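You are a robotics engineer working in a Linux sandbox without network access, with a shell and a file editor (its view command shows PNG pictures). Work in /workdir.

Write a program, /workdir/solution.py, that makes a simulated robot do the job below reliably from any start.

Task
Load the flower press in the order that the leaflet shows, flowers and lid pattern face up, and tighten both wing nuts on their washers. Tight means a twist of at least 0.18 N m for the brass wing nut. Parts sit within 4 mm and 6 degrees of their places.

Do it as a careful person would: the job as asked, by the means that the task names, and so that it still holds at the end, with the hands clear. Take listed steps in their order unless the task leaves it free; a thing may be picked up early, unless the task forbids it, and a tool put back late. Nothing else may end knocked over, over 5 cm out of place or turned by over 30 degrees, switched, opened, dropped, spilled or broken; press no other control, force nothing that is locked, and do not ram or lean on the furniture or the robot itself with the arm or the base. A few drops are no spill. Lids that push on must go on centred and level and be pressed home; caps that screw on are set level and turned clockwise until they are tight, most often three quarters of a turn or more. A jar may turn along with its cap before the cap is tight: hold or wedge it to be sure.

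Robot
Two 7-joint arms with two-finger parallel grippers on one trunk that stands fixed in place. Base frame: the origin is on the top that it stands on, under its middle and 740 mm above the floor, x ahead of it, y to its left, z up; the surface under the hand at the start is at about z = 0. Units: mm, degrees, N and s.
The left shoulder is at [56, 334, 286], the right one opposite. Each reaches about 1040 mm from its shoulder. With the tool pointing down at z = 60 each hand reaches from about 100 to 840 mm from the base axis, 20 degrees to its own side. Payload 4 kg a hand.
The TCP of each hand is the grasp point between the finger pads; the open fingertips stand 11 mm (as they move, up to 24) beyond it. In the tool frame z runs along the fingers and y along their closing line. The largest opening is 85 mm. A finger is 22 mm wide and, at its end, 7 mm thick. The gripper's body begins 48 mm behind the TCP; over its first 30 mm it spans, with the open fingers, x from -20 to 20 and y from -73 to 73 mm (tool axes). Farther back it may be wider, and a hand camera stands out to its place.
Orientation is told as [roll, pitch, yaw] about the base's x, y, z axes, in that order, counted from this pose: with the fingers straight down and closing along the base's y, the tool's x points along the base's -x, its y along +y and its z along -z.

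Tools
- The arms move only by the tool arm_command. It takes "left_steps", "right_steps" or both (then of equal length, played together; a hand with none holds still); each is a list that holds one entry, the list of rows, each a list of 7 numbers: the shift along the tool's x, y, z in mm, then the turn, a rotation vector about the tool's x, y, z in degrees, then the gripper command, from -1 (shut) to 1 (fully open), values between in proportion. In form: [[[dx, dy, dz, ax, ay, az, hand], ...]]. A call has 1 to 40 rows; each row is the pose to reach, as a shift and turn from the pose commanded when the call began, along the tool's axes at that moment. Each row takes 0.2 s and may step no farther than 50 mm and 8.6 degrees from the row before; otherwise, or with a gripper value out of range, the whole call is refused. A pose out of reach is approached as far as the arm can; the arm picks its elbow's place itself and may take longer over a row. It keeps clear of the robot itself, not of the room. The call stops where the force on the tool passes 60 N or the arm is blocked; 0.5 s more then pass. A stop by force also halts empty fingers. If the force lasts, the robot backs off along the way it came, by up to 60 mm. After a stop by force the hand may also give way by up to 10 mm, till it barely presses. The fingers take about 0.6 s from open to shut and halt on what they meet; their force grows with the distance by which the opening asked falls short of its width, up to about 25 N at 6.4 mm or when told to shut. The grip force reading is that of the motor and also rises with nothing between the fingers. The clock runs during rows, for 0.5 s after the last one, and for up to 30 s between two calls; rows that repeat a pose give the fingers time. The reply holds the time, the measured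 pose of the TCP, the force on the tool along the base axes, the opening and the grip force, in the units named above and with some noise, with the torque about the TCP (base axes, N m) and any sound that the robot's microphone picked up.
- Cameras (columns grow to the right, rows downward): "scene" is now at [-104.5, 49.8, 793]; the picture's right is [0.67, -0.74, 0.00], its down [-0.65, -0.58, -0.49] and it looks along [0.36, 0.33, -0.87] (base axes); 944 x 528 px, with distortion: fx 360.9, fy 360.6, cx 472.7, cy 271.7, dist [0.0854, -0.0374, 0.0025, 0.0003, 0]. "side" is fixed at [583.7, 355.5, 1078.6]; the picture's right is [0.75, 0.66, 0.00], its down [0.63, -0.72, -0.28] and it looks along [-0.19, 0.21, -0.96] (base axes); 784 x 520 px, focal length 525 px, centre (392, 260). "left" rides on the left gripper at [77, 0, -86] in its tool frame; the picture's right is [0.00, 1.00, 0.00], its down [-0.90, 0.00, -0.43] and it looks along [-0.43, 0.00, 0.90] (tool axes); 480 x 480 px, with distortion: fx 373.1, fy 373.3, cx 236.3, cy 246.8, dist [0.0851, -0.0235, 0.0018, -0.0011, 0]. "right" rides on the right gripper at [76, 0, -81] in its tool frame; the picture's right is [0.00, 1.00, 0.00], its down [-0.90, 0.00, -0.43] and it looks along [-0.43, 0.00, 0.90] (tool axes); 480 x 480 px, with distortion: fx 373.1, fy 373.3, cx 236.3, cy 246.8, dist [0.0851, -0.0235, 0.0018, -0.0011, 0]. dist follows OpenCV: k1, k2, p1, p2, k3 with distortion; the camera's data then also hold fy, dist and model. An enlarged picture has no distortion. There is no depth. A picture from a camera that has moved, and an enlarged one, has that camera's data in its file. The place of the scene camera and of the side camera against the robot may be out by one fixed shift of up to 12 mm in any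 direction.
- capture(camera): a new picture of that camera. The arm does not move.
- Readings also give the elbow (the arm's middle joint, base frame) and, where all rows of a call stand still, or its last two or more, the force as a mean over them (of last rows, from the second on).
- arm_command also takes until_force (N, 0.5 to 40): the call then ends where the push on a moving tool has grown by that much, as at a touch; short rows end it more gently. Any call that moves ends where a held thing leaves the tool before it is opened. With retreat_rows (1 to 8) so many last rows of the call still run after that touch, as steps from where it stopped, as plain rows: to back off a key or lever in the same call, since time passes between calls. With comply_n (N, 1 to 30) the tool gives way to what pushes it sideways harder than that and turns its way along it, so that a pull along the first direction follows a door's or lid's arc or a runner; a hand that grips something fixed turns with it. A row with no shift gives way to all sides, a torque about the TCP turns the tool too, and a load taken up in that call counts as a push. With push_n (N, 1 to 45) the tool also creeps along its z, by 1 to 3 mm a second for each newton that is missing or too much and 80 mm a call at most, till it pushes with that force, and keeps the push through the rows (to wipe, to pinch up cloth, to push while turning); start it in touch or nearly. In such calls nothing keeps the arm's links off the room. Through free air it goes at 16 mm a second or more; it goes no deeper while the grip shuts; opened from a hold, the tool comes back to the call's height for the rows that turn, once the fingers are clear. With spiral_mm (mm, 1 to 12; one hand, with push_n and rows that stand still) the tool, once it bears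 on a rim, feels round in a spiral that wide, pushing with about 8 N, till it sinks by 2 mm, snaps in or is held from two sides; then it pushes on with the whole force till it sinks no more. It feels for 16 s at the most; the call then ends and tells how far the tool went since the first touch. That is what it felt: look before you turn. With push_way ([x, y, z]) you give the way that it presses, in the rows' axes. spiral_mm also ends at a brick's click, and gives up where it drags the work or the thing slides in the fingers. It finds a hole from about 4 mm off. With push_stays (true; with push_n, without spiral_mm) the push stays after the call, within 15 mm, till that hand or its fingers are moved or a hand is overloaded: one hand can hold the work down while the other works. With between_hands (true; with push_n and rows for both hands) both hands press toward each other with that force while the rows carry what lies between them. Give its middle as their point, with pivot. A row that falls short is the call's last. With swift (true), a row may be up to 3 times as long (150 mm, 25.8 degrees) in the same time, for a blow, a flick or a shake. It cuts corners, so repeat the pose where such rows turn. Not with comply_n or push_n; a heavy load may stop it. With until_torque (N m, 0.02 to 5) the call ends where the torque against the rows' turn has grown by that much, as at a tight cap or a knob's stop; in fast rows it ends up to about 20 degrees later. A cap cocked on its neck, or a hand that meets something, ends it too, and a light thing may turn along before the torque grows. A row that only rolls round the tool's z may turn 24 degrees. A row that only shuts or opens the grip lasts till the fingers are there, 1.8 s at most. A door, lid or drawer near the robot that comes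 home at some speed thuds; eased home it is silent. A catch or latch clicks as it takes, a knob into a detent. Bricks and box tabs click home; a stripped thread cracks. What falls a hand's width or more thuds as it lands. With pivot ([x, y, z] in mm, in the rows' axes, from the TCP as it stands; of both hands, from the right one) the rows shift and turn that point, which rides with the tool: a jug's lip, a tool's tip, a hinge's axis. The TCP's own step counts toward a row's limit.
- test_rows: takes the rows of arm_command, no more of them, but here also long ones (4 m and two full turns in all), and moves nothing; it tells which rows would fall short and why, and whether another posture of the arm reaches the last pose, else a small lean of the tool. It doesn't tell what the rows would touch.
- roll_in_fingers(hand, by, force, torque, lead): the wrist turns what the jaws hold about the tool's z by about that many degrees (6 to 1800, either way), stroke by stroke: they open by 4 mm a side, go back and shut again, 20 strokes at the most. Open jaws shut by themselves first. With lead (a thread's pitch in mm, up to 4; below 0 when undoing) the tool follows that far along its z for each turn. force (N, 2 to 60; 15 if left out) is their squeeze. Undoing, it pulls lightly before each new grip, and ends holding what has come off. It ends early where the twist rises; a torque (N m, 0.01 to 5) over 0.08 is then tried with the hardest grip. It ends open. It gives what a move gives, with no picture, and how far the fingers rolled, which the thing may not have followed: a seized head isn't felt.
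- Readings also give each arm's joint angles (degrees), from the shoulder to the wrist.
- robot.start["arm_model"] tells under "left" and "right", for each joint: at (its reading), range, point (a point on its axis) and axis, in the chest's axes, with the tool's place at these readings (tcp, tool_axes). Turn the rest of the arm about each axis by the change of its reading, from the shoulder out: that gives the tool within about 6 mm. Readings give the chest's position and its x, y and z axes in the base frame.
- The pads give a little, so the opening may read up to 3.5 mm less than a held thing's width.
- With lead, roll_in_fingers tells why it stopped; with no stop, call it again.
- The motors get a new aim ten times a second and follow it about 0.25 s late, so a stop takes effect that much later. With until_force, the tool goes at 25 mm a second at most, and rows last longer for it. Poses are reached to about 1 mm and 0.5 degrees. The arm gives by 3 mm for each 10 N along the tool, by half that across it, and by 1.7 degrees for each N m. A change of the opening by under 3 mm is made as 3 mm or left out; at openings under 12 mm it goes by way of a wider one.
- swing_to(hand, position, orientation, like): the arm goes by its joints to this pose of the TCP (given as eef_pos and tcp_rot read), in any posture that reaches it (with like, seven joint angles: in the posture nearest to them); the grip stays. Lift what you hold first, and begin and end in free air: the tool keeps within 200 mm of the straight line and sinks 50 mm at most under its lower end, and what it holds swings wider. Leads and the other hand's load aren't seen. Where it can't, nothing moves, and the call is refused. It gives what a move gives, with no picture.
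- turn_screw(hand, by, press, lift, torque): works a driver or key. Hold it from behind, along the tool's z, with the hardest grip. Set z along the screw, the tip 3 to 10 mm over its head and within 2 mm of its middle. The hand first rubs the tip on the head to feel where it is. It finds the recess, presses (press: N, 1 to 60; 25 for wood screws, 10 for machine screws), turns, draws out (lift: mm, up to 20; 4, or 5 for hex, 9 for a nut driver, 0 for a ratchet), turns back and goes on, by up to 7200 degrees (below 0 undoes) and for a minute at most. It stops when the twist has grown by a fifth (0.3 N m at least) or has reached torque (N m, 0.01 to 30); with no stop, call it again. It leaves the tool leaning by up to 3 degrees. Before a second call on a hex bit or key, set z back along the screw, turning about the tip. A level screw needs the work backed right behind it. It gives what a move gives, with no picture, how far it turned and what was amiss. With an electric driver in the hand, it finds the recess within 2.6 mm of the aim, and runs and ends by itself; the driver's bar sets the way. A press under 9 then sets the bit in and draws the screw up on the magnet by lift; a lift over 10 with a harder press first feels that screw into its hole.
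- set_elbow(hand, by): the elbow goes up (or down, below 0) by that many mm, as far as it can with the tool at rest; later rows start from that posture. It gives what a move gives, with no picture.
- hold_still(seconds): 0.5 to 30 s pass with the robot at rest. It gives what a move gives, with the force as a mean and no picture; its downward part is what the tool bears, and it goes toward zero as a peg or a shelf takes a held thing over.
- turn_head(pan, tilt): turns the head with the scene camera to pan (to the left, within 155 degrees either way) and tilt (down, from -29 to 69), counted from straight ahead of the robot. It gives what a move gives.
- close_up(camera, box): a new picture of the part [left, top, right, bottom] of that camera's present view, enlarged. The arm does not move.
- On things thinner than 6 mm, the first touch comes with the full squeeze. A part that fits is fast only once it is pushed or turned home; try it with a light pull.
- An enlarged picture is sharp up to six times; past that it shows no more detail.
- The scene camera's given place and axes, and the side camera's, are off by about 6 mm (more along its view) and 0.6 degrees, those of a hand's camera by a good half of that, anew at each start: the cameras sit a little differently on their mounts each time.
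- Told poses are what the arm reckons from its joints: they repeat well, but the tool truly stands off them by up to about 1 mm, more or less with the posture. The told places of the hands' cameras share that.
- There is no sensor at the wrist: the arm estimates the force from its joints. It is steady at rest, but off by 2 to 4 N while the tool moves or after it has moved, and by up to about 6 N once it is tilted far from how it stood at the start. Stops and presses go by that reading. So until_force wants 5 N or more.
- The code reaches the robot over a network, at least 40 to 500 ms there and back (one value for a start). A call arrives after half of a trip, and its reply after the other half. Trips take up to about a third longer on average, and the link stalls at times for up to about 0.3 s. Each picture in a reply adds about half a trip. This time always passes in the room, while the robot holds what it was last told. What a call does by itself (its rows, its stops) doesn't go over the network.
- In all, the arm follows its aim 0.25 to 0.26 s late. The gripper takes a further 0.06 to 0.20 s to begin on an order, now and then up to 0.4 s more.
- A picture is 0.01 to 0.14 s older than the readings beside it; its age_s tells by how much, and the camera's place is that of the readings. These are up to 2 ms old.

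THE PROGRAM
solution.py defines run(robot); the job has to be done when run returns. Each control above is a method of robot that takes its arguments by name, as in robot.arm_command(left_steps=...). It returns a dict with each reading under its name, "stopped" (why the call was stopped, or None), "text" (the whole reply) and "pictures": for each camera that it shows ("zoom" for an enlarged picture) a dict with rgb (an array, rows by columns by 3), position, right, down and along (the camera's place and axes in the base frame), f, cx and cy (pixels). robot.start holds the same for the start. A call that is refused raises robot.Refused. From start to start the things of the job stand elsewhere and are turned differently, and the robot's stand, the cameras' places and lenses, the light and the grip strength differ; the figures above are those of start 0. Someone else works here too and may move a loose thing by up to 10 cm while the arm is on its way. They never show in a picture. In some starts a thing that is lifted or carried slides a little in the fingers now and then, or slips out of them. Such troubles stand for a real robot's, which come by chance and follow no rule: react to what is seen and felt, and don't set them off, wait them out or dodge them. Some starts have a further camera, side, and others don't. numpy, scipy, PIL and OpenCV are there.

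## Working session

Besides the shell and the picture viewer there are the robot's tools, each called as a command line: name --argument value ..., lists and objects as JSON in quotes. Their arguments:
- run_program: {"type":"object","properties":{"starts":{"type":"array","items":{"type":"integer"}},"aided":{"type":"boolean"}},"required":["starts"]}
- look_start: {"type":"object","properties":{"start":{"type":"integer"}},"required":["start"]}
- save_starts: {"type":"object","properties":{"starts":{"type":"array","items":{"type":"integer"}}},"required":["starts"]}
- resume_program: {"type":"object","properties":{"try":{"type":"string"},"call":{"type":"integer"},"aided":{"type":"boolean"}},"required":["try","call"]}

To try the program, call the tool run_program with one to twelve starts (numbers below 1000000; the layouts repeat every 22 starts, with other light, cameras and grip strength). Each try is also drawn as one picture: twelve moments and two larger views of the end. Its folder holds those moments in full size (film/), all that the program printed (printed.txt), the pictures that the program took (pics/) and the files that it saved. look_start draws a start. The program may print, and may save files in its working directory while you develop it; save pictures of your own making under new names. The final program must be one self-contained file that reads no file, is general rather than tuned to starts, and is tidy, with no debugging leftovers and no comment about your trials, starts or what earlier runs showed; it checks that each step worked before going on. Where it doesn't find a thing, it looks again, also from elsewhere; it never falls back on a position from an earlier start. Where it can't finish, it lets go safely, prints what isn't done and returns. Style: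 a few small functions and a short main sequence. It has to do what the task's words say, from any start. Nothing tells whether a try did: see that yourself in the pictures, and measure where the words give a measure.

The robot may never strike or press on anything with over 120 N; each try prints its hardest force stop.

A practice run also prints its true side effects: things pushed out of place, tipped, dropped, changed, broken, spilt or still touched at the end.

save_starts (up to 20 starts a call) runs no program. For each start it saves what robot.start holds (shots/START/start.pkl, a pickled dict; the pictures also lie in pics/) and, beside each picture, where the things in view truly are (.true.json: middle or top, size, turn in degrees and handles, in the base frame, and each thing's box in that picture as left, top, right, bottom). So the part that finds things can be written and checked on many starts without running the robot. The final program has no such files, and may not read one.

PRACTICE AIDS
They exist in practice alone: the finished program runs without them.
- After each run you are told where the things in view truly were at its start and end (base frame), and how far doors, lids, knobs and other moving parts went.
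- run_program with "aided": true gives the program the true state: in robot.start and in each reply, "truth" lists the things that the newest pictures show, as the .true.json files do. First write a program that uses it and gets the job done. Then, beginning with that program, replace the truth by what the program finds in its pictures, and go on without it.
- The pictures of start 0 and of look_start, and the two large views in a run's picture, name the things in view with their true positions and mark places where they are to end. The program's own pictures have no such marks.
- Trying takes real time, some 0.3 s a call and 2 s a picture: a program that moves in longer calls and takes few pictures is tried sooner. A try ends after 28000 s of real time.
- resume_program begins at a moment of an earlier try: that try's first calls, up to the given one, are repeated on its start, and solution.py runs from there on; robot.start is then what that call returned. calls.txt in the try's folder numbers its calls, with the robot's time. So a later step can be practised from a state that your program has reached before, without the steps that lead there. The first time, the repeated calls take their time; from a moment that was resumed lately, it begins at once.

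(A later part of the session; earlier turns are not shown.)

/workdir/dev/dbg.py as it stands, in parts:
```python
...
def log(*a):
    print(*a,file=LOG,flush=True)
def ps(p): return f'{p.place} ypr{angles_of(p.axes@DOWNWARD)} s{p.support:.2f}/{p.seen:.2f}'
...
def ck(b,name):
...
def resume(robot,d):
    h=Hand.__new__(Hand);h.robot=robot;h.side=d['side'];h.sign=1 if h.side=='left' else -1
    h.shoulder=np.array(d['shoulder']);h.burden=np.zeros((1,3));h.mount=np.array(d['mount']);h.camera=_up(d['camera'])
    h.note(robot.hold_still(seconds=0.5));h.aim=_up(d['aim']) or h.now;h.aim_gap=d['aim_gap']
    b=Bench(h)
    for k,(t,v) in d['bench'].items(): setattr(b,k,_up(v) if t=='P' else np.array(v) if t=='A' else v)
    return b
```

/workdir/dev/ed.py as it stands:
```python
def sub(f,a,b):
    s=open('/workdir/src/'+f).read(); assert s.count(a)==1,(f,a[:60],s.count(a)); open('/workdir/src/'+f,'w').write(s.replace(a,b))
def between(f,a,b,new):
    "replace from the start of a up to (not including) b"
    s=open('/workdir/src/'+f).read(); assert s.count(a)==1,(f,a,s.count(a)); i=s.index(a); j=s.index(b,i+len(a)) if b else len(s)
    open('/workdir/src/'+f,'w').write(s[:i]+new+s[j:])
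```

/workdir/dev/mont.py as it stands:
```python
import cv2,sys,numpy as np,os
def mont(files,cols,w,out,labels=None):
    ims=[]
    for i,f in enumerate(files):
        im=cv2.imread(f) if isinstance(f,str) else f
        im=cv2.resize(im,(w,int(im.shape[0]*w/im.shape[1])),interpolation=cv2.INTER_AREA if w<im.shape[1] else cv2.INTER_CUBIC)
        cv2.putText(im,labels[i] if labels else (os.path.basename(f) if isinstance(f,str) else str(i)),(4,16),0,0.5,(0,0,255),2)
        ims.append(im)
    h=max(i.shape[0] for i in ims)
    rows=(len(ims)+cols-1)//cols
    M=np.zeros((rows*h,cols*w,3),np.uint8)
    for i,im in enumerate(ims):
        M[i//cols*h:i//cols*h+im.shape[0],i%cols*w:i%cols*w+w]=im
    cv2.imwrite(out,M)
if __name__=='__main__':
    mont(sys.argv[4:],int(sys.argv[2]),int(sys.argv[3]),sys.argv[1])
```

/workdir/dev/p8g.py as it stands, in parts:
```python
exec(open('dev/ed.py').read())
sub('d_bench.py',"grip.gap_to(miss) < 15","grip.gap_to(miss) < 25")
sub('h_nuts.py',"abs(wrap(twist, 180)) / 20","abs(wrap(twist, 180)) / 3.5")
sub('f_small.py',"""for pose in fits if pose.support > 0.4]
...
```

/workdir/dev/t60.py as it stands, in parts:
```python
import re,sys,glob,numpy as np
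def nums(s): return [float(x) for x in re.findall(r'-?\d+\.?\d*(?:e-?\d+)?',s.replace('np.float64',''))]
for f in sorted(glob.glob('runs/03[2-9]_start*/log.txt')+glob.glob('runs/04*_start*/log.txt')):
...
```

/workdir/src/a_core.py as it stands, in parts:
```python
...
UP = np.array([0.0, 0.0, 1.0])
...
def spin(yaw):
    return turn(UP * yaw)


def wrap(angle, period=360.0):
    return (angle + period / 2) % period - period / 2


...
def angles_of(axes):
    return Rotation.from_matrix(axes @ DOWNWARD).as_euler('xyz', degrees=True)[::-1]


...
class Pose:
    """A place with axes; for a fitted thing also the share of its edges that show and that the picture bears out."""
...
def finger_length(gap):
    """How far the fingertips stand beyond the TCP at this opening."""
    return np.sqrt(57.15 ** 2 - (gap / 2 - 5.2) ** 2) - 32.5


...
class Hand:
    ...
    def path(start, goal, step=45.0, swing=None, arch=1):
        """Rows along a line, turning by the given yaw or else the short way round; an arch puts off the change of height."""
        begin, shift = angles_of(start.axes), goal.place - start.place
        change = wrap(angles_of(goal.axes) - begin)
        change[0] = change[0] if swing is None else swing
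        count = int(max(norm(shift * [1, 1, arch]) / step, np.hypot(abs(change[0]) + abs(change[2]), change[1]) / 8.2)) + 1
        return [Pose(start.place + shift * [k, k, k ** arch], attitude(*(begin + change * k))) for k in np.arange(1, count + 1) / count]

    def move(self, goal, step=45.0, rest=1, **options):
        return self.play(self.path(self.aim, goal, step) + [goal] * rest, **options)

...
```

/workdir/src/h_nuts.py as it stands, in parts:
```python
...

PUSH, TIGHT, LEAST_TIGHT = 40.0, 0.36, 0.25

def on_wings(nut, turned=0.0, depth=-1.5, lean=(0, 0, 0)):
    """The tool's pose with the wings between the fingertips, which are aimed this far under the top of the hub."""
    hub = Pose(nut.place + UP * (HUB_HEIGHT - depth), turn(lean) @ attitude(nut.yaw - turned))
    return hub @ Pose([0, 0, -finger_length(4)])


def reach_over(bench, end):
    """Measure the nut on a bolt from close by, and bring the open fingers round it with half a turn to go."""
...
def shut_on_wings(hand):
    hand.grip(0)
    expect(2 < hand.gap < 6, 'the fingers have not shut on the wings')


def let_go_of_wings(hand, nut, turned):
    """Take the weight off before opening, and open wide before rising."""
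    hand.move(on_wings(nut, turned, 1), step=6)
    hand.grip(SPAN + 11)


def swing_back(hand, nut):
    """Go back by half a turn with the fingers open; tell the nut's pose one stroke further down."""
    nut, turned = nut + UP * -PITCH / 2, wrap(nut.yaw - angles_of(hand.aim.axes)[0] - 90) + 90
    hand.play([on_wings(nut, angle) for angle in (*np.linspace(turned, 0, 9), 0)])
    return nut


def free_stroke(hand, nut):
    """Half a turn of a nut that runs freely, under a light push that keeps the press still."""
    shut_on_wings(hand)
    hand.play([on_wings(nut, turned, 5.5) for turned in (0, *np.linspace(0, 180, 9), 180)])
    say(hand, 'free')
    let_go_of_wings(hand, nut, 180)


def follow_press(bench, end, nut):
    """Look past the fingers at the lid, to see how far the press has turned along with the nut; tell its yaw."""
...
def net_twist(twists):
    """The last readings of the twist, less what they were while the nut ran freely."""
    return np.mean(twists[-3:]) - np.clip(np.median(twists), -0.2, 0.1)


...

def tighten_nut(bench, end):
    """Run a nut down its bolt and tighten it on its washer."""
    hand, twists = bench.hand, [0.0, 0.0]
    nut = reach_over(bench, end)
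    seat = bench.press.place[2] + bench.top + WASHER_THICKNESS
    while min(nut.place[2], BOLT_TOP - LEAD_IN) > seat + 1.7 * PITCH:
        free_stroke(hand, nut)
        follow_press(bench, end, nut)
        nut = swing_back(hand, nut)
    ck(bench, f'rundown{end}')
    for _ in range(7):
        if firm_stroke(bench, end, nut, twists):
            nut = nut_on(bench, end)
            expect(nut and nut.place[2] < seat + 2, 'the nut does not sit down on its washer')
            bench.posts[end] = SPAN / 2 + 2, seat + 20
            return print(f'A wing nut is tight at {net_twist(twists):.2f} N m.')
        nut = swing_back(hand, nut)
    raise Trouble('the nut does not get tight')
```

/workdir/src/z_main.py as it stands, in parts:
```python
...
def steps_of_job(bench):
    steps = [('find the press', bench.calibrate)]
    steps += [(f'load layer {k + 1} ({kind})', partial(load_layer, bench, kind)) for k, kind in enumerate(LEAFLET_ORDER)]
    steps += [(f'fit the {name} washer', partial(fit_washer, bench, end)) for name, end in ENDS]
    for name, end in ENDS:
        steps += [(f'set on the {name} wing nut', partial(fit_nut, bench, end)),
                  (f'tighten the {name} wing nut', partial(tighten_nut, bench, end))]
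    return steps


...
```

```bash
cd /workdir; ls runs/040_start1 | head -40; tail -3 runs/040_start1/calls.txt | cut -c1-300; ls runs/025*; cat dev/mk.py
```

```text
calls.txt
ck_left1.txt
ck_left10.txt
ck_left11.txt
ck_left12.txt
ck_left13.txt
ck_left14.txt
ck_left2.txt
ck_left3.txt
ck_left4.txt
ck_left5.txt
ck_left6.txt
ck_left7.txt
ck_left8.txt
ck_left9.txt
ck_rundown-1.txt
ck_rundown1.txt
film
film.png
log.txt
pics
printed.txt
solution.py
v001_fallen.pkl
v002_heldbad.pkl
v003_nutbad.pkl
v004_heldbad.pkl
1236 2161.9 s arm_command
1237 2164.4 s arm_command
1238 2164.8 s capture
calls.txt
film
film.png
log.txt
pics
printed.txt
solution.py
import sys,glob
src=''.join(open(f).read() for f in sorted(glob.glob('/workdir/src/*.py')))+open('/workdir/dev/dbg.py').read()
if len(sys.argv)>2:
    txt=open(f'/workdir/runs/{sys.argv[2]}/ck_{sys.argv[3]}.txt').read()
    src+='STATE='+txt+'\n'
    import numpy as np
    t=eval(txt)['time']
    calls=[l.split() for l in open(f'/workdir/runs/{sys.argv[2]}/calls.txt') if l[0].isdigit()]
    c=[l for l in calls if l[3]=='hold_still' and abs(float(l[1])-t)<0.6]
    print('resume at',c)
if sys.argv[1]!='-': src+=open(f'/workdir/dev/{sys.argv[1]}.py').read()
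open('/workdir/solution.py','w').write(src)
```

```bash
cd /workdir; c(){ sed 's/ypr//g; s/  */ /g; s/np.float64//g' | cut -c1-${1:-170}; }; for s in 2; do grep -n "DONE\|TROUBLE\|INJECT" runs/040_start$s/log.txt | c 100 ; done; sed -n 166,184p runs/040_start1/log.txt | c 200
```

```text
26:DONE find the press 47.8
31:TROUBLE the part has slipped out of the fingers 72.9 stopped in row 15 (left hand): the held thin
47:DONE load layer 1 (card) 128.6
61:DONE load layer 2 (daisy) 172.1
66:TROUBLE the part has slipped out of the fingers 194.6 stopped in row 15 (left hand): the held thi
82:DONE load layer 3 (card) 251.9
96:DONE load layer 4 (fern) 294.9
110:DONE load layer 5 (card) 337.5
116:INJECT 10 [423.3, 581.7, 113.1]
117:TROUBLE the part has slipped out of the fingers 367.3 injected: the held thing left the tool
126:TROUBLE the arm does not get there 416.4 None
136:TROUBLE the fingers met something beside the part 461.8 stopped in row 6 (left hand): the force 
146:TROUBLE the fingers met something beside the part 507.6 stopped in row 6 (left hand): the force 
156:TROUBLE the fingers met something beside the part 554.8 stopped in row 7 (left hand): the force 
177:DONE load layer 6 (viola) 628.9
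181:TROUBLE the card layer is not where it was 636.5 None
198:TROUBLE the layer does not lie on the stack 697.2 None
202:TROUBLE the layer does not lie on the stack 711.6 None
206:TROUBLE the layer does not lie on the stack 726.0 None
210:TROUBLE the layer does not lie on the stack 740.2 None
226:DONE load layer 7 (card) 790.2
240:DONE load layer 8 (lid) 832.7
257:INJECT 3 [368.3, 503.3, 113.2]
258:TROUBLE the part has slipped out of the fingers 875.8 injected: the held thing left the tool
279:DONE fit the first washer 935.7
298:INJECT 1 [460.1, 426.6, 112.8]
299:TROUBLE the part has slipped out of the fingers 978.6 injected: the held thing left the tool
308:TROUBLE the part has slipped out of the fingers 1012.0 stopped in row 1 (left hand): the held th
320:TROUBLE the fingers closed on nothing 1053.6 None
333:TROUBLE the part has slipped out of the fingers 1099.8 stopped in row 5 (left hand): the held th
383:TROUBLE not all that is needed can be seen 1172.9 None
432:TROUBLE not all that is needed can be seen 1253.5 None
481:TROUBLE not all that is needed can be seen 1329.2 None
530:TROUBLE not all that is needed can be seen 1406.9 None
579:TROUBLE not all that is needed can be seen 1486.7 None
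TROUBLE the part has slipped out of the fingers 520.7 injected: the held thing left the tool
top [449.8 607.75 52.7 ] [52.26 0. 0. ] s0.99/1.00
WASHER ON? [-0.48 -4.46 0. ] 0.19
part? [432.2 585.65 52.6 ] [432.93 585.17 52.6 ] [0. 0. 0.] s0.26/1.00
part? [448.56 607.48 52.6 ] [449.48 607.17 52.6 ] [0. 0. 0.] s0.26/1.00
part? [465.84 629.3 52.6 ] [466.19 628.93 52.6 ] [0. 0. 0.] s0.24/1.00
part? [423.19 500.37 0. ] [423.49 499.97 0. ] [0. 0. 0.] s0.91/1.00
deck [429.98 406.18 8. ] [6.05 0. 0. ] s0.99/1.00
part? [423.49 499.97 0. ] [423.49 500.02 0. ] [0. 0. 0.] s1.00/1.00
shove [-98.05 -40.71 40.41] [ 53.74 0. 180. ] s0.00/0.00 [13.9 18.96 0. ]
552s behind it [422.1 505.2 40.3] [-74.3 0. -0.2] err [-0.21 -0.3 -0.12] gap 0.0 F [ 0.7 -1.4 2.3] T [ 0.42 0.36 -0.23] q [-13 37 18 115 -22 31 -59] 
554s shoved [415.5 528.7 40.6] [-74.2 0. -0.2] err [-0.32 0.6 0.18] gap 0.0 F [1.7 0.4 1.6] T [-0.04 0.21 -0.23] q [-16 38 18 114 -21 32 -56] 
top [447.23 619.42 52.7 ] [46.33 0. 0. ] s0.97/0.99
565s unfold [403.1 475.3 113.6] [-128.7 32. 0.2] err [-0.4 0.01 0.6 ] gap 31.9 F [1. 0.4 2.2] T [-0.2 0.07 -0.27] q [ 37 29 56 144 28 -8 -70] 
washer [423.74 500.31 0. ] [0. 0. 0.] s1.00/1.00 grip -25 -135 32 on deck [ 3.72 94.25 -8. ]
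washer [423.8 500.33 0. ] [0. 0. 0.] s1.00/1.00 grip -24 -150 32 on deck [ 3.78 94.27 -8. ]
TROUBLE the arm does not get there 587.3 None
top [448.12 619.23 52.7 ] [46.3 0. 0. ] s0.99/1.00
WASHER ON? [3.3 3.89 7.29] 0.27
```

```bash
cd /workdir
cat > dev/x10.py <<'E'
def run(robot):
    bench=resume(robot,STATE); hand=bench.hand; end=1
    bench.press.axes=np.array(bench.press.axes)
    nut=Pose([496.36,671.01,61.05-5.0],spin(angles_of(hand.aim.axes)[0]))
    nut=Pose((hand.aim@Pose([0,0,finger_length(4)])).place-UP*11.5,spin(angles_of(hand.aim.axes)[0]))
    log('nut',ps(nut))
    for k in range(2):
        free_stroke(hand,nut); nut=swing_back(hand,nut)
    y0=follow_press(bench,end,nut)
    shut_on_wings(hand); give=np.zeros(3); turned=0
    for ang,push in LEANS:
        lean=bench.press.axes[:,1]*-ang*end
        yaw=bench.press.yaw
        for k in range(30):
            if k>3: turned+=6
            give+=(hand.force-UP*push)/[3,3,4]*(0.3 if k>3 else 1)
            hand.move(on_wings(nut,turned,0,lean)+give,step=4)
            A=bench.press.axes
            y=follow_press(bench,end,nut) if k>3 and k%2 else bench.press.yaw
            log('E',ang,push,turned,'F',hand.force@A,'T',hand.torque@A,'tilt',np.degrees(-hand.now.axes[:,2]@A)[:2],'gap',hand.gap,'press',round(wrap(y-y0),1))
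            if abs(wrap(y-yaw))>3 or turned>=200: break
        if turned>=200: break
    let_go_of_wings(hand,nut,turned)
LEANS=[(3,40),(5,40),(7,40),(7,50)]
E
python dev/mk.py x10 040_start1 rundown1
```

```text
resume at [['1221', '2140.8', 's', 'hold_still']]
```

```bash
cd /workdir; python - <<'E'
s=open('dev/x10.py').read()
a=s.index("    bench.press.axes=np"); b=s.index("    y0=follow_press")
s=s[:a]+"""    nut=reach_over(bench,end)
    for k in range(12):
        free_stroke(hand,nut); nut=swing_back(hand,nut)
    bench.nut=nut
    ck(bench,'seat')
"""+s[b:]
open('dev/x10.py','w').write(s)
E
python dev/mk.py x10 040_start1 left1
```

```text
resume at [['855', '1554.9', 's', 'hold_still']]
```

resume_program --try "040_start1" --call 855

```text
start 1: the program ran to its end; ended at 1788 s after 135 calls; force stops 0; side effects: none; picture: runs/041_start1/film.png
truly, at the start (base frame, mm): flower press base middle [450.0, 607.0, 33.0], turned -128.0 degrees; corrugated card layer middle [638.0, 655.0, 14.0], turned -177.0 degrees; blue daisy blotter middle [216.0, 499.0, 14.0], turned 178.0 degrees; corrugated card layer middle [219.0, 582.0, 14.0], turned 178.0 degrees; cream fern blotter middle [641.0, 572.0, 14.0], turned -177.0 degrees; corrugated card layer middle [645.0, 489.0, 14.0], turned -177.0 degrees; pink viola blotter middle [221.0, 665.0, 14.0], turned 178.0 degrees; corrugated card layer middle [213.0, 416.0, 14.0], turned 178.0 degrees; wooden press lid middle [649.0, 406.0, 17.0], turned -177.0 degrees; steel washer middle [456.0, 409.0, 16.0], turned -174.0 degrees; steel washer middle [406.0, 404.0, 16.0], turned -174.0 degrees; brass wing nut middle [341.0, 537.0, 6.0], turned -7.0 degrees; brass wing nut middle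 [408.0, 474.0, 6.0], turned 55.0 degrees; flower press leaflet middle [447.0, 243.0, 133.0], turned -177.0 degrees; white tray middle [580.0, -35.0, 12.0], turned 0.0 degrees; pressing block middle [290.0, -200.0, 18.0], turned 20.0 degrees
truly, at the end (base frame, mm): flower press base middle [439.0, 705.0, 32.0], turned 142.0 degrees; corrugated card layer middle [440.0, 705.0, 25.0], turned 142.0 degrees; blue daisy blotter middle [440.0, 705.0, 21.0], turned 142.0 degrees; corrugated card layer middle [440.0, 705.0, 32.0], turned 142.0 degrees; cream fern blotter middle [440.0, 705.0, 28.0], turned 142.0 degrees; corrugated card layer middle [440.0, 704.0, 17.0], turned 141.0 degrees; pink viola blotter middle [440.0, 705.0, 36.0], turned -39.0 degrees; corrugated card layer middle [440.0, 705.0, 40.0], turned 141.0 degrees; wooden press lid middle [440.0, 705.0, 47.0], turned 142.0 degrees; steel washer middle [381.0, 750.0, 52.0], turned -19.0 degrees; steel washer middle [496.0, 660.0, 54.0], turned 101.0 degrees; brass wing nut middle [497.0, 661.0, 64.0], turned 97.0 degrees; brass wing nut middle [382.0, 751.0, 62.0], turned 121.0 degrees; ribbed drying rack middle [643.0, 531.0, 6.0], turned -177.0 degrees; hardware block middle [431.0, 406.0, 8.0], turned -174.0 degrees; ribbed drying rack middle [217.0, 541.0, 6.0], turned 178.0 degrees
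truly, parts that move: pink mailer left inner wall turns from 90 (shut) to 0 (open) degrees: 0 at the start, 0 to 0 on the way, 0 at the end; pink mailer left wall top turns from 90 (shut) to 0 (open) degrees: 0 at the start, 0 to 0 on the way, 0 at the end
```

```bash
cd /workdir; c(){ sed 's/ypr//g; s/  */ /g; s/np.float64//g' | cut -c1-${1:-170}; }; grep "^E" runs/041_start1/log.txt | c 130
```

```text
E 3 40 0 F [-4.68 0.81 19.2 ] T [ 0.15 0.37 -0.2 ] tilt [-2.77 0.18] gap 3.1 press 0.0
E 3 40 0 F [-4.71 0.31 27.2 ] T [ 0.2 0.59 -0.2 ] tilt [-2.94 0.28] gap 3.1 press 0.0
E 3 40 0 F [-2.44 -0.56 31.6 ] T [ 0.25 0.52 -0.15] tilt [-3.3 0.25] gap 3.1 press 0.0
E 3 40 0 F [-2.42 -0.7 36.3 ] T [ 0.24 0.54 -0.14] tilt [-3.47 0.35] gap 3.6 press 0.0
E 3 40 6 F [-1.33 -0.18 32.2 ] T [ 0.09 0.77 -0.12] tilt [-3.73 0.43] gap 3.6 press 0.0
E 3 40 12 F [-2.17 0.52 34.4 ] T [0.12 0.61 0.04] tilt [-3.55 0.19] gap 3.6 press -0.1
E 3 40 18 F [-0.67 -1.27 33.8 ] T [0.4 0.56 0.06] tilt [-3.53 0.25] gap 3.6 press -0.1
E 3 40 24 F [-1.38 -2.11 35.4 ] T [0.49 0.58 0.01] tilt [-3.8 0.39] gap 3.6 press -0.4
E 3 40 30 F [-1.2 0.74 35.4 ] T [ 0.05 0.59 -0.04] tilt [-3.72 0.54] gap 3.6 press -0.4
E 3 40 36 F [-3.1 0.5 36.5] T [ 0.13 0.61 -0.02] tilt [-3.75 0.21] gap 3.6 press -0.6
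E 3 40 42 F [-4.01 -0.46 36.9 ] T [0.03 0.25 0.05] tilt [-3.58 0.21] gap 3.6 press -0.6
E 3 40 48 F [-1.47 1.21 34.3 ] T [0.12 0.26 0.05] tilt [-3.9 0.38] gap 3.6 press -0.7
E 3 40 54 F [-0.89 -0.3 37.8 ] T [0.25 0.61 0.26] tilt [-3.9 0.46] gap 3.6 press -0.7
E 3 40 60 F [-2.85 -2.06 35.9 ] T [0.44 0.38 0.21] tilt [-3.81 0.27] gap 3.6 press -1.6
E 3 40 66 F [-1.87 -1.71 38.4 ] T [0.33 0.36 0.21] tilt [-3.79 0.29] gap 3.6 press -1.6
E 3 40 72 F [ 0.72 -0.7 37.2 ] T [-0.06 0.71 0.25] tilt [-3.9 0.31] gap 3.6 press -2.5
E 3 40 78 F [-0.75 0.83 34.5 ] T [0.03 0.34 0.36] tilt [-4. 0.07] gap 4.1 press -2.5
E 3 40 84 F [-2.21 -0.57 38.5 ] T [0.11 0.22 0.22] tilt [-4.2 0.16] gap 4.3 press -3.7
E 5 40 84 F [-1.35 3.73 38.5 ] T [-0.27 0.27 0.06] tilt [-6.37 0.22] gap 4.3 press -3.7
E 5 40 84 F [-0.97 1.21 39.6 ] T [-0.31 0.25 0.07] tilt [-6.4 0.45] gap 4.3 press -3.7
E 5 40 84 F [-1.05 1.27 39.7 ] T [-0.32 0.27 0.04] tilt [-6.4 0.47] gap 4.3 press -3.7
E 5 40 84 F [ 0.77 1.05 39. ] T [-0.3 0.22 0.06] tilt [-6.52 0.4 ] gap 4.3 press -3.7
E 5 40 90 F [ 1.49 -1.85 37.4 ] T [0.08 0.25 0.44] tilt [-6.71 0.48] gap 6.0 press -3.7
E 5 40 96 F [ 2.83 -1.22 37.6 ] T [-0.05 0.39 0.28] tilt [-6.67 0.51] gap 6.7 press -4.9
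E 5 40 102 F [ 0.35 -0.37 38.9 ] T [-0.12 0.22 0.14] tilt [-6.65 0.49] gap 7.7 press -4.9
E 5 40 108 F [ 2.34 0.19 35.8 ] T [-0.31 0.28 0.15] tilt [-6.72 0.25] gap 9.1 press -4.9
E 5 40 114 F [ 1.12 -2.75 39.5 ] T [0.05 0.22 0.44] tilt [-6.54 0.64] gap 9.6 press -4.9
E 5 40 120 F [ 1.52 -1.32 38.9 ] T [-0.08 0.03 0.26] tilt [-6.68 0.64] gap 9.6 press -4.9
E 5 40 126 F [ 3.93 -0.33 38.2 ] T [-0.11 0.31 0.32] tilt [-6.71 0.83] gap 9.6 press -4.9
E 5 40 132 F [ 3.64 -0.74 39.3 ] T [-0.08 0.37 0.27] tilt [-6.54 0.65] gap 10.1 press -4.9
E 5 40 138 F [ 1.98 0.2 38.6 ] T [-0.42 -0.01 0.16] tilt [-6.69 0.49] gap 10.1 press -4.9
E 5 40 144 F [ 3.9 -1.41 35.7 ] T [0.02 0.05 0.25] tilt [-6.78 0.65] gap 10.3 press -4.9
E 5 40 150 F [ 2.07 -3.66 38.8 ] T [0.15 0.21 0.46] tilt [-6.91 0.71] gap 10.3 press -4.9
E 5 40 156 F [ 4.75 -2.98 38. ] T [0.18 0.5 0.46] tilt [-6.69 0.34] gap 10.8 press -4.9
E 5 40 162 F [ 3.22 -2.03 36.6 ] T [0.04 0.01 0.44] tilt [-6.9 0.17] gap 12.5 press -4.9
E 5 40 168 F [ 3.09 -2.55 26.7 ] T [ 0.27 0.28 -0.06] tilt [-6.03 -0.01] gap 13.7 press -4.9
E 5 40 174 F [ 4.2 1.44 28. ] T [-0.5 0.64 0.34] tilt [-5.84 0.42] gap 13.9 press -4.9
E 5 40 180 F [ 4.75 -2.98 28.9 ] T [-0.1 0.54 0.45] tilt [-5.79 0.45] gap 14.4 press -4.9
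E 5 40 186 F [ 6.38 -2.06 28.3 ] T [-0.19 0.74 0.42] tilt [-5.83 0.42] gap 14.4 press -4.9
E 5 40 192 F [ 4.96 -4.24 31. ] T [-0.18 0.74 0.49] tilt [-5.52 0.5 ] gap 14.9 press -4.9
E 5 40 198 F [ 4.68 -5.51 32.7 ] T [-0.14 0.69 0.49] tilt [-5.69 0.51] gap 14.9 press -4.9
E 5 40 204 F [ 2.83 -5.18 32.7 ] T [-0.17 0.44 0.36] tilt [-5.63 0.54] gap 14.9 press -4.9
```

```bash
cd /workdir
python - <<'E'
exec(open('dev/ed.py').read())
sub('h_nuts.py',"np.clip(np.median(twists), -0.2, 0.1)","np.clip(np.median([0, 0] + twists[:-7]), -0.2, 0.12)")
sub('h_nuts.py',"    return np.mean(twists[-3:]) -","    return np.mean(([0, 0] + twists)[-3:]) -")
sub('h_nuts.py',"PUSH, TIGHT, LEAST_TIGHT = 40.0, 0.36, 0.25","PUSH, TIGHT, LEAST_TIGHT = 40.0, 0.36, 0.22")
sub('h_nuts.py',"def tighten_nut(bench, end):","def tighten_nut(bench, end, twists):")
sub('h_nuts.py',"    hand, twists = bench.hand, [0.0, 0.0]\n    nut = reach_over(bench, end)","    hand, nut = bench.hand, reach_over(bench, end)")
sub('z_main.py',"partial(tighten_nut, bench, end))]","partial(tighten_nut, bench, end, []))]")
E
c(){ sed 's/ypr//g; s/  */ /g; s/np.float64//g' | cut -c1-${1:-170}; }; sed -n 116,212p runs/040_start2/log.txt | c 150
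```

```text
INJECT 10 [423.3, 581.7, 113.1]
TROUBLE the part has slipped out of the fingers 367.3 injected: the held thing left the tool
fallen [ 0.04 -68.01 4.61] [ 4.08 -0.01 -1.43] s0.00/0.00 2
cramp 37.7 0
shove [100.79 -60.82 24.16] [-85.92 0. 180. ] s0.00/0.00 [-64.84 -4.63 0. ]
392s behind it [519.8 522.3 24.8] [94.6 0.1 0. ] err [-0.7 0.19 -0.03] gap 0.0 F [ 1. -0.4 1.3] T [0.17 0.21 0.11] q [-38 49 -24 95 27 42 86] 
396s shoved [455.8 516.6 26.8] [94.5 0.1 -0.2] err [ 0.07 -0.1 1.97] gap 0.0 F [ 3. -2.3 1.5] T [0.54 0.29 0.07] q [-41 44 -23 107 28 35 85] 
fallen [-54.33 -72.16 4.21] [ 3.88 -0.55 1.11] s0.00/0.00 3
cramp 4.1 1
layer viola [365.53 508.98 4.05] [ 4.59 -0.16 -0.12] s1.00/1.00 viola (-18, 180, 0)
TROUBLE the arm does not get there 416.4 None
fallen [-54.28 -71.81 4.05] [ 3.94 -0.71 -0.39] s0.00/0.00 3
cramp 2.9 2
shove [-125.55 -36.62 26.33] [ 3.94 15. 180. ] s0.00/0.00 [ 3.09 -44.89 0. ]
437s behind it [293.8 543.3 26.6] [-175.5 -15.1 -0.1] err [-0.34 0.23 -0.36] gap 0.0 F [-0.3 -1.6 0.9] T [ 0.3 -0.17 0.15] q [-41 39 -9 118 21 38 11] 
440s shoved [297.6 498.6 26.5] [-175.5 -15.1 -0.1] err [-0.17 0.38 -0.46] gap 0.0 F [-1.8 -1.2 -0.7] T [ 0.28 -0.17 0.03] q [-36 38 -9 122 20 36 6] 
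fallen [-49.99 -92.58 5.37] [19.6 -0.65 0.2 ] s0.00/0.00 2
cramp 1.2 1
layer viola [369.93 488.49 3.43] [20.4 -0.14 -0.25] s0.96/1.00 viola (-6, 180, 0)
462s touched [373.2 489.7 29.3] [-159.8 -6.1 0.3] err [0. 0. 0.] gap 68.4 F [ 0.1 -1.7 -0.5] T [ 0.32 -0.17 -0.14] q [-34 38 -11 118 13 32 -6] stopped
TROUBLE the fingers met something beside the part 461.8 stopped in row 6 (left hand): the force on the tool changed by as much as was asked; the comma
fallen [-50.7 -90.71 3.74] [19.83 -0.5 -0.15] s0.00/0.00 2
cramp 2.2 2
shove [-64.27 -53.09 24.16] [ 19.83 0. 180. ] s0.00/0.00 [ 15.26 -42.33 0. ]
482s behind it [355.3 527.1 24. ] [-159.5 0.1 -0.4] err [-0.71 0.51 -0.43] gap 0.0 F [ 0.1 -1. 1.8] T [0.26 0.01 0.2 ] q [-38 36 -6 124 11 20 2] 
485s shoved [371.9 486.6 26.5] [-159.3 0.1 -0. ] err [0.12 2.15 2.07] gap 0.0 F [-1. 2.2 4.9] T [0.4 0.13 0.24] q [-31 35 -6 125 9 20 -3] 
fallen [ -38.21 -123.23 3.39] [19.89 -0.78 -0.44] s0.00/0.00 2
cramp 3.4 1
layer viola [382.2 457.94 3.35] [20.57 -0.17 -0.21] s0.96/1.00 viola (-6, 180, 0)
508s touched [386.4 459.2 29.7] [-159.3 -5.7 0. ] err [0. 0. 0.] gap 68.0 F [ 0.3 -1.1 2.5] T [ 0.18 -0.21 0.1 ] q [-28 37 -9 119 11 31 -10] stopped i
TROUBLE the fingers met something beside the part 507.6 stopped in row 6 (left hand): the force on the tool changed by as much as was asked; the comma
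fallen [ -38.11 -123.16 3.53] [19.84 -0.27 -0.56] s0.00/0.00 2
cramp 2.8 2
shove [ 56.89 -88.88 24.16] [-70.16 0. 180. ] s0.00/0.00 [-61.14 -22.07 0. ]
528s behind it [477.2 493.2 24.5] [110.4 -0.2 0.1] err [-0.28 -0.2 -0.53] gap 0.0 F [ 0.1 -1. 0. ] T [0.2 0.09 0.08] q [-31 43 -14 106 18 34 75] 
533s shoved [416.7 471.2 26.8] [110.4 -0.3 -0.1] err [0.09 0.6 1.77] gap 0.0 F [ 3.1 -1.9 3.4] T [ 0.6 0.31 -0.02] q [-31 38 -13 118 19 26 73] 
fallen [ -89.98 -141.57 5.11] [19.41 -1.65 1.93] s0.00/0.00 1
cramp 3.1 1
layer viola [331.21 439.29 3.61] [20.24 -0.17 -0.22] s0.89/1.00 viola (-12, 180, 0)
555s touched [336.4 440.5 26.4] [-159.6 -12. 0.4] err [0. 0. 0.] gap 68.4 F [-0.8 -0.9 1.4] T [ 0.13 -0.24 -0.03] q [-32 38 -13 122 14 34 -13] stopped
TROUBLE the fingers met something beside the part 554.8 stopped in row 7 (left hand): the force on the tool changed by as much as was asked; the comma
fallen [ -89.68 -141.43 6.24] [19.51 -1.87 0.83] s0.00/0.00 3
cramp 1.9 2
shove [-103.35 -188.72 26.33] [ 19.51 15. 180. ] s0.00/0.00 [-15.03 42.41 0. ]
575s behind it [317.2 391.9 27. ] [-159.7 -15. -0.1] err [-0.58 0.21 -0.46] gap 0.0 F [ 0.5 -1.9 0. ] T [0.39 0.14 0.14] q [-27 38 -16 126 14 34 -20] 
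578s shoved [301.9 434. 27.1] [-159.7 -15. -0.1] err [-0.34 0.08 -0.36] gap 0.0 F [ 1.8 -1.8 -0.6] T [0.37 0.22 0.01] q [-33 37 -15 126 16 34 -14] 
fallen [ -95.38 -108. 3.41] [ 8.28 -0.13 0.23] s0.00/0.00 2
cramp 3.3 1
layer viola [324.7 472.09 3.85] [ 9. -0.28 0.15] s0.98/1.00 viola (-6, 180, 0)
600s at grip [327. 473.2 19.9] [-171. -6.2 0. ] err [-0.35 0.47 0.18] gap 68.0 F [ 0. -3.4 0.4] T [0.57 0.04 0.05] q [-35 36 -11 127 20 24 -2] 
602s gripped [327.8 473.1 21.5] [-171.1 -6. 0. ] err [0.45 0.37 1.78] gap 54.0 F [-0.2 -3.4 5.3] T [ 0.47 0.11 -0.05] q [-35 36 -11 128 20 24 -2] 
held [ 0.21 0.83 -0.21] [-0. -0.03 0.05] 0.98 0.59 54.0 0 0
bolts [418.84 580.98 -0.02] [0.71 0. 0. ] s0.00/0.00 [(0.92), (0.86)] 145.75
held [-0.1 0.01 -0.14] [-0.01 0. -0.05] 0.98 0.59 54.0 0 0
621s entered [421.7 580.5 75.8] [-179.8 -6. -0.1] err [-0.18 -0.29 0.33] gap 54.0 F [-0.2 -1.2 -0.9] T [0.31 0.08 0.14] q [-44 39 -17 100 19 49 16] 
held [-0.07 0.07 0.12] [ 0. 0.06 -0.49] 0.97 0.59 54.0 0 0
through [-0.28 -0.09 57.94] [-0.39 -0.12 -0.47]
tip [-0.32 0.32 0. ] 0.9
624s down [421.8 580.7 57.1] [-179.2 -6. -0.8] err [-0.43 -0.03 0.19] gap 54.0 F [ 0.2 -1.9 0.1] T [0.4 0.1 0.18] q [-43 41 -16 101 20 46 14] 
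bolts [418.76 581.21 0.2 ] [0.73 0. 0. ] s0.00/0.00 [(0.87), (0.91)] 146.2
ON? viola viola False
DONE load layer 6 (viola) 628.9
layer card [166.76 414.64 24.02] [-1.96 0.83 -0.39] s0.63/1.00 card (-30, 180, 0)
 board card [163.39 413.48 16.85] [178.19 0.17 0.05] s0.99/1.00 0.25 True
 board daisy [175.69 410.75 29.8 ] [-1.7 0.37 -1.26] s0.94/0.99 0.27 False
TROUBLE the card layer is not where it was 636.5 None
 board viola [421.56 580.16 45.93] [ 0.58 -1.75 0.41] s0.99/1.00 0.72 True
 board viola [421.56 580.16 45.93] [ 0.58 -1.75 0.41] s0.99/1.00 0.72 True
 board card [163.03 412.61 15.63] [178.05 -0.34 -0.1 ] s0.97/0.90 0.46 True
layer card [163.5 413.52 17.09] [178.2 0.08 0.11] s0.98/1.00 card (-30, 0, 0)
667s at grip [172.6 413.2 31.2] [178.3 -30. -0.2] err [-0.81 0.8 -0.14] gap 67.6 F [0.5 0.3 1.2] T [ 0.07 -0.08 0.24] q [-32 42 -21 138 35 39 -20] 
668s gripped [172.8 413.3 31.4] [178.3 -30. -0.3] err [-0.61 0.9 0.06] gap 54.0 F [0.6 0.2 1.5] T [ 0.09 -0.1 0.24] q [-32 42 -21 138 35 39 -20] 
held [ 0.67 -0.48 -0.47] [-0.03 -0.02 -0.02] 1.0 1.0 54.0 0 0
bolts [418.57 581.28 0.21] [0.75 0. 0. ] s0.00/0.00 [(0.89), (0.97)] 146.02
held [-0.01 0.01 -0.02] [0.04 0. 0.08] 1.0 1.0 54.0 0 0
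689s entered [429. 580.5 72.7] [-179.2 -29.9 -0.2] err [ 0.14 0.13 -0.21] gap 54.0 F [-0.1 0.7 0.8] T [0.07 0.15 0.34] q [-22 53 8 76 7 78 24] 
held [ 0. -0.01 0.01] [ 0. -0. 0.04] 0.97 1.0 54.0 0 0
through [ 0.52 -0.57 57.64] [-179.94 0.22 0.33]
tip [0.62 0.26 0. ] 0.93
692s down [427.7 581.4 62.3] [-179.2 -29.9 -0.2] err [-0.7 0.59 -0.13] gap 54.0 F [ 1.9 -0.7 0.5] T [0.25 0.33 0.17] q [-22 54 8 76 7 77 24] 
bolts [418.64 581.15 0.03] [0.73 0. 0. ] s0.00/0.00 [(0.91), (0.95)] 145.83
ON? card lid False
TROUBLE the layer does not lie on the stack 697.2 None
fallen [ 0.1 -0.29 43.15] [-179.93 -0.85 -1.52] s0.00/0.00 3
bolts [418.72 580.98 -0.2 ] [0.77 0. 0. ] s0.00/0.00 [(0.87), (0.93)] 145.79
ON? card lid False
TROUBLE the layer does not lie on the stack 711.6 None
fallen [ 0. -0.09 43.12] [179.93 -0.62 -1.83] s0.00/0.00 1
bolts [418.63 581.04 -0.06] [0.76 0. 0. ] s0.00/0.00 [(0.86), (0.93)] 146.13
ON? card lid False
TROUBLE the layer does not lie on the stack 726.0 None
fallen [-0.44 -0.15 43.03] [179.87 0.14 -2.79] s0.00/0.00 1
bolts [418.74 581.1 0.01] [0.75 0. 0. ] s0.00/0.00 [(0.88), (0.93)] 146.06
ON? card lid False
TROUBLE the layer does not lie on the stack 740.2 None
fallen [-0.51 -0.46 43.61] [179.85 0.59 -3.61] s0.00/0.00 1
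cramp 2.7 0
```

```bash
cd /workdir; cat dev/ld.py | head -50; ls runs/040_start2/pics | head -5; ls runs/040_start2/pics | wc -l; ls runs/040_start2 | grep pkl | tr '\n' ' '; awk '$2>690 && $2<700' runs/040_start2/calls.txt; awk '$2>455 && $2<463' runs/040_start2/calls.txt
```

```text
import sys,glob,pickle,numpy as np,cv2,os,time
sys.path.insert(0,'/workdir/dev')
from mont import mont
np.set_printoptions(precision=2,suppress=True,linewidth=200)
for _f in sorted(glob.glob('/workdir/src/*.py')): exec(compile(open(_f).read(),_f,'exec'))
def log(*a): print(*a)
def load(path,mount=None):
    d=pickle.load(open(path,'rb'))
    v=View.__new__(View);v.__dict__.update(d)
    if 'tcp' in d: v.tool=Pose(d['tcp'],d['tool'])
    else: v.tool=Pose(*d['tool'])
    v.told=Pose(*d['told'])
    if mount is not None: v.correct(mount)
    v.prepare();return v
def bgr(v): return np.ascontiguousarray(v.rgb[:,:,::-1])
def draw(v,shape,pose,im=None,col=(0,255,0),up=1):
    if im is None:
        im=bgr(v);im[v.clear==0]=im[v.clear==0]//4*3+np.array([0,0,40],np.uint8)
        im=cv2.resize(im,None,fx=up,fy=up,interpolation=cv2.INTER_CUBIC)
    if pose is not None:
        pts,_=shape.edges(v,pose)
        for u in ((v.project(pose.at(pts))+.5)*up-.5).round().astype(int):
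            if 0<=u[0]<im.shape[1] and 0<=u[1]<im.shape[0]: im[u[1],u[0]]=col
    return im
def ps(p): return f'{p.place} ypr{angles_of(p.axes@DOWNWARD)} s{p.support:.2f}/{p.seen:.2f}'
import json
def ckd(run,name): return eval(open(f'/workdir/runs/{run}/ck_{name}.txt').read())
def upp(p): return Pose(p[0],np.array(p[1]))
def pic(run,name,gap,d):
    j=json.load(open(f'/workdir/runs/{run}/pics/{name}.json')); j['rgb']=cv2.imread(f'/workdir/runs/{run}/pics/{name}.png')[:,:,::-1].copy()
    class H: pass
    h=H();h.gap=gap;h.camera=upp(d['camera']);h.mount=np.array(d['mount']);h.now=camera_pose(j)@h.camera.inverse()
    return View(j,h)
def _pl(p): return None
000_left.json
000_left.png
000_right.json
000_right.png
000_scene.json
1034
v001_fallen.pkl v002_fallen.pkl v003_fallen.pkl v004_fallen.pkl v005_fallen.pkl v006_fallen.pkl v007_fallen.pkl v008_fallen.pkl v009_fallen.pkl v010_fallen.pkl v011_fallen.pkl v012_fallen.pkl v013_layerbad.pkl v014_fallen.pkl v015_fallen.pkl v016_fallen.pkl v017_fallen.pkl 361 690.1 s close_up
362 691.8 s arm_command
363 693.2 s arm_command
364 697.2 s arm_command
365 697.4 s capture
366 697.9 s close_up
367 698.3 s close_up
368 699.5 s arm_command
251 455.2 s capture
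252 459.9 s arm_command
253 461.8 s arm_command
254 462.8 s arm_command
```

```bash
cd /workdir; ls runs/040_start2/pics | grep -E "^(25[0-4]|36[3-7]|27[0-9]|29[0-9])_" | grep png | tr '\n' ' '; python dev/mont.py view/a.png 3 1440 runs/040_start2/pics/365_left.png runs/040_start2/pics/251_left.png runs/040_start2/pics/253_left.png
```

```text
250_zoom.png 251_zoom.png 270_left.png 273_left.png 279_left.png 291_left.png 299_left.png 363_left.png [ WARN:0@0.023] global loadsave.cpp:275 findDecoder imread_('runs/040_start2/pics/365_left.png'): can't open/read file: check file path/integrity
Traceback (most recent call last):
  File "/workdir/dev/mont.py", line 16, in <module>
    mont(sys.argv[4:],int(sys.argv[2]),int(sys.argv[3]),sys.argv[1])
    ~~~~^^^^^^^^^^^^^^^^^^^^^^^^^^^^^^^^^^^^^^^^^^^^^^^^^^^^^^^^^^^^
  File "/workdir/dev/mont.py", line 6, in mont
    im=cv2.resize(im,(w,int(im.shape[0]*w/im.shape[1])),interpolation=cv2.INTER_AREA if w<im.shape[1] else cv2.INTER_CUBIC)
                            ^^^^^^^^
AttributeError: 'NoneType' object has no attribute 'shape'
```

View /workdir/view/a.png

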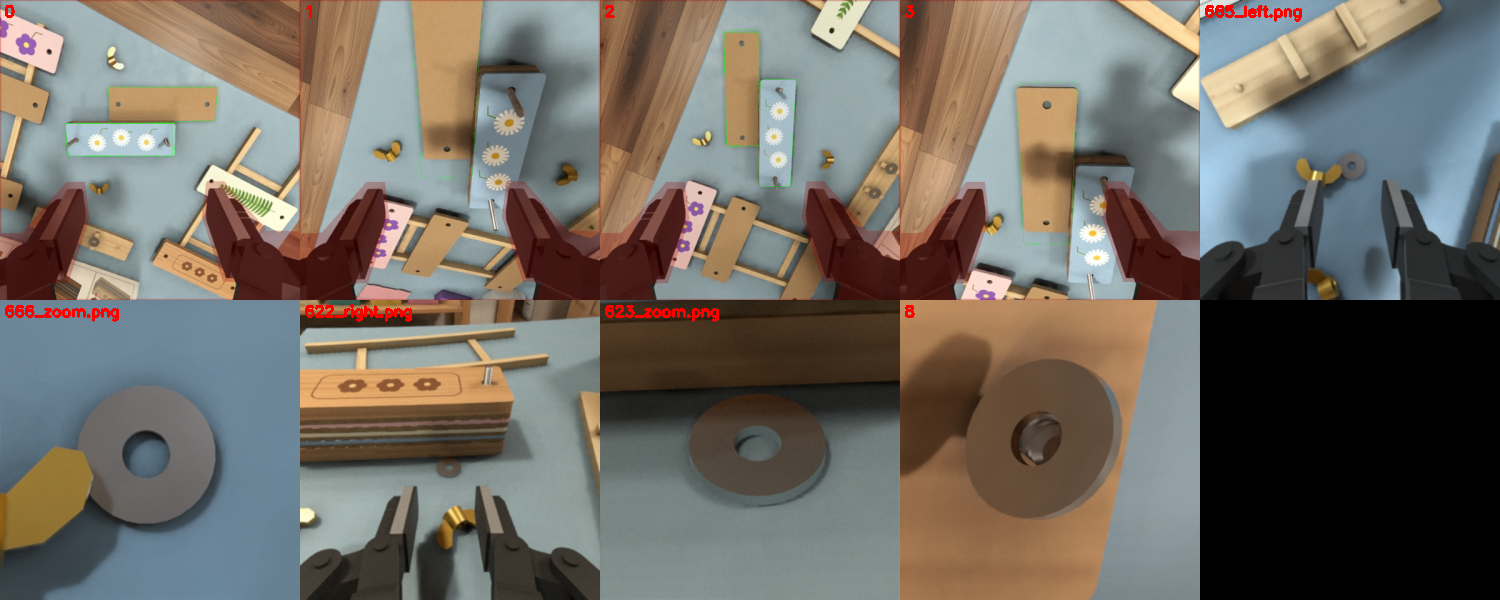

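```bash
cd /workdir; cat runs/040_start2/pics/363_left.json | cut -c1-400; echo; ls runs/040_start2/pics | grep png | head -14 | tr '\n' ' '; head -14 runs/040_start2/calls.txt | tr '\n' ';'; ls runs/040_start2/pics | grep png | tail -2; tail -1 runs/040_start2/calls.txt;  awk '{print $4}' runs/040_start2/calls.txt | sort | uniq -c
```

```text
{"position": [507.6, 581.5, 179.7], "right": [0.0142, -0.9999, -0.0005], "down": [-0.8527, -0.0124, 0.5222], "along": [-0.5221, -0.007, -0.8529], "f": 373.1, "cx": 236.3, "cy": 246.8, "fy": 373.3, "dist": [0.0851, -0.0235, 0.0018, -0.0011, 0], "model": "radial", "age_s": 0.072}

000_left.png 000_right.png 000_scene.png 000_side.png 002_left.png 005_left.png 008_left.png 009_zoom.png 010_zoom.png 014_left.png 015_zoom.png 016_zoom.png 019_left.png 020_zoom.png 1 3.9 s arm_command;2 4.2 s capture;3 8.9 s arm_command;4 9.2 s capture;5 16.1 s arm_command;6 16.4 s capture;7 16.9 s close_up;8 17.3 s close_up;9 23.3 s arm_command;10 25.8 s set_elbow;11 26.1 s capture;12 26.5 s close_up;13 27.0 s close_up;14 30.5 s arm_command;998_zoom.png
999_zoom.png
959 1497.6 s capture
    425 arm_command
    173 capture
    340 close_up
     13 hold_still
      7 set_elbow
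      1 swing_to
```

```bash
cd /workdir; cat > dev/pics.py <<'E'
"""python dev/pics.py RUN t0 t1 [capture] -> files of pictures taken between these robot times"""
import sys,glob,os
def pics(run,t0,t1,kind=('capture','close_up')):
    calls=[l.split() for l in open(f'/workdir/runs/{run}/calls.txt') if l[0].isdigit()]
    calls=[c for c in calls if c[3] in('capture','close_up')]
    fs=sorted((f for f in glob.glob(f'/workdir/runs/{run}/pics/*.png') if not os.path.basename(f).startswith('000')),key=lambda f:int(os.path.basename(f).split('_')[0]))
    calls=calls[len(calls)-len(fs):]
    return [f for c,f in zip(calls,fs) if t0<=float(c[1])<=t1 and c[3] in kind]
if __name__=='__main__': print(' '.join(pics(sys.argv[1],float(sys.argv[2]),float(sys.argv[3]),sys.argv[4:] or ('capture','close_up'))))
E
P="python dev/pics.py 040_start2"; $P 697 697.5;  python dev/mont.py view/a.png 4 400 $($P 697 697.5) $($P 455 456) $($P 498 503 capture) $($P 545 552 capture); head -12 dev/mont.py
```

```text
/workdir/runs/040_start2/pics/413_left.png
import cv2,sys,numpy as np,os
def mont(files,cols,w,out,labels=None):
    ims=[]
    for i,f in enumerate(files):
        im=cv2.imread(f) if isinstance(f,str) else f
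        im=cv2.resize(im,(w,int(im.shape[0]*w/im.shape[1])),interpolation=cv2.INTER_AREA if w<im.shape[1] else cv2.INTER_CUBIC)
        cv2.putText(im,labels[i] if labels else (os.path.basename(f) if isinstance(f,str) else str(i)),(4,16),0,0.5,(0,0,255),2)
        ims.append(im)
    h=max(i.shape[0] for i in ims)
    rows=(len(ims)+cols-1)//cols
    M=np.zeros((rows*h,cols*w,3),np.uint8)
    for i,im in enumerate(ims):
```

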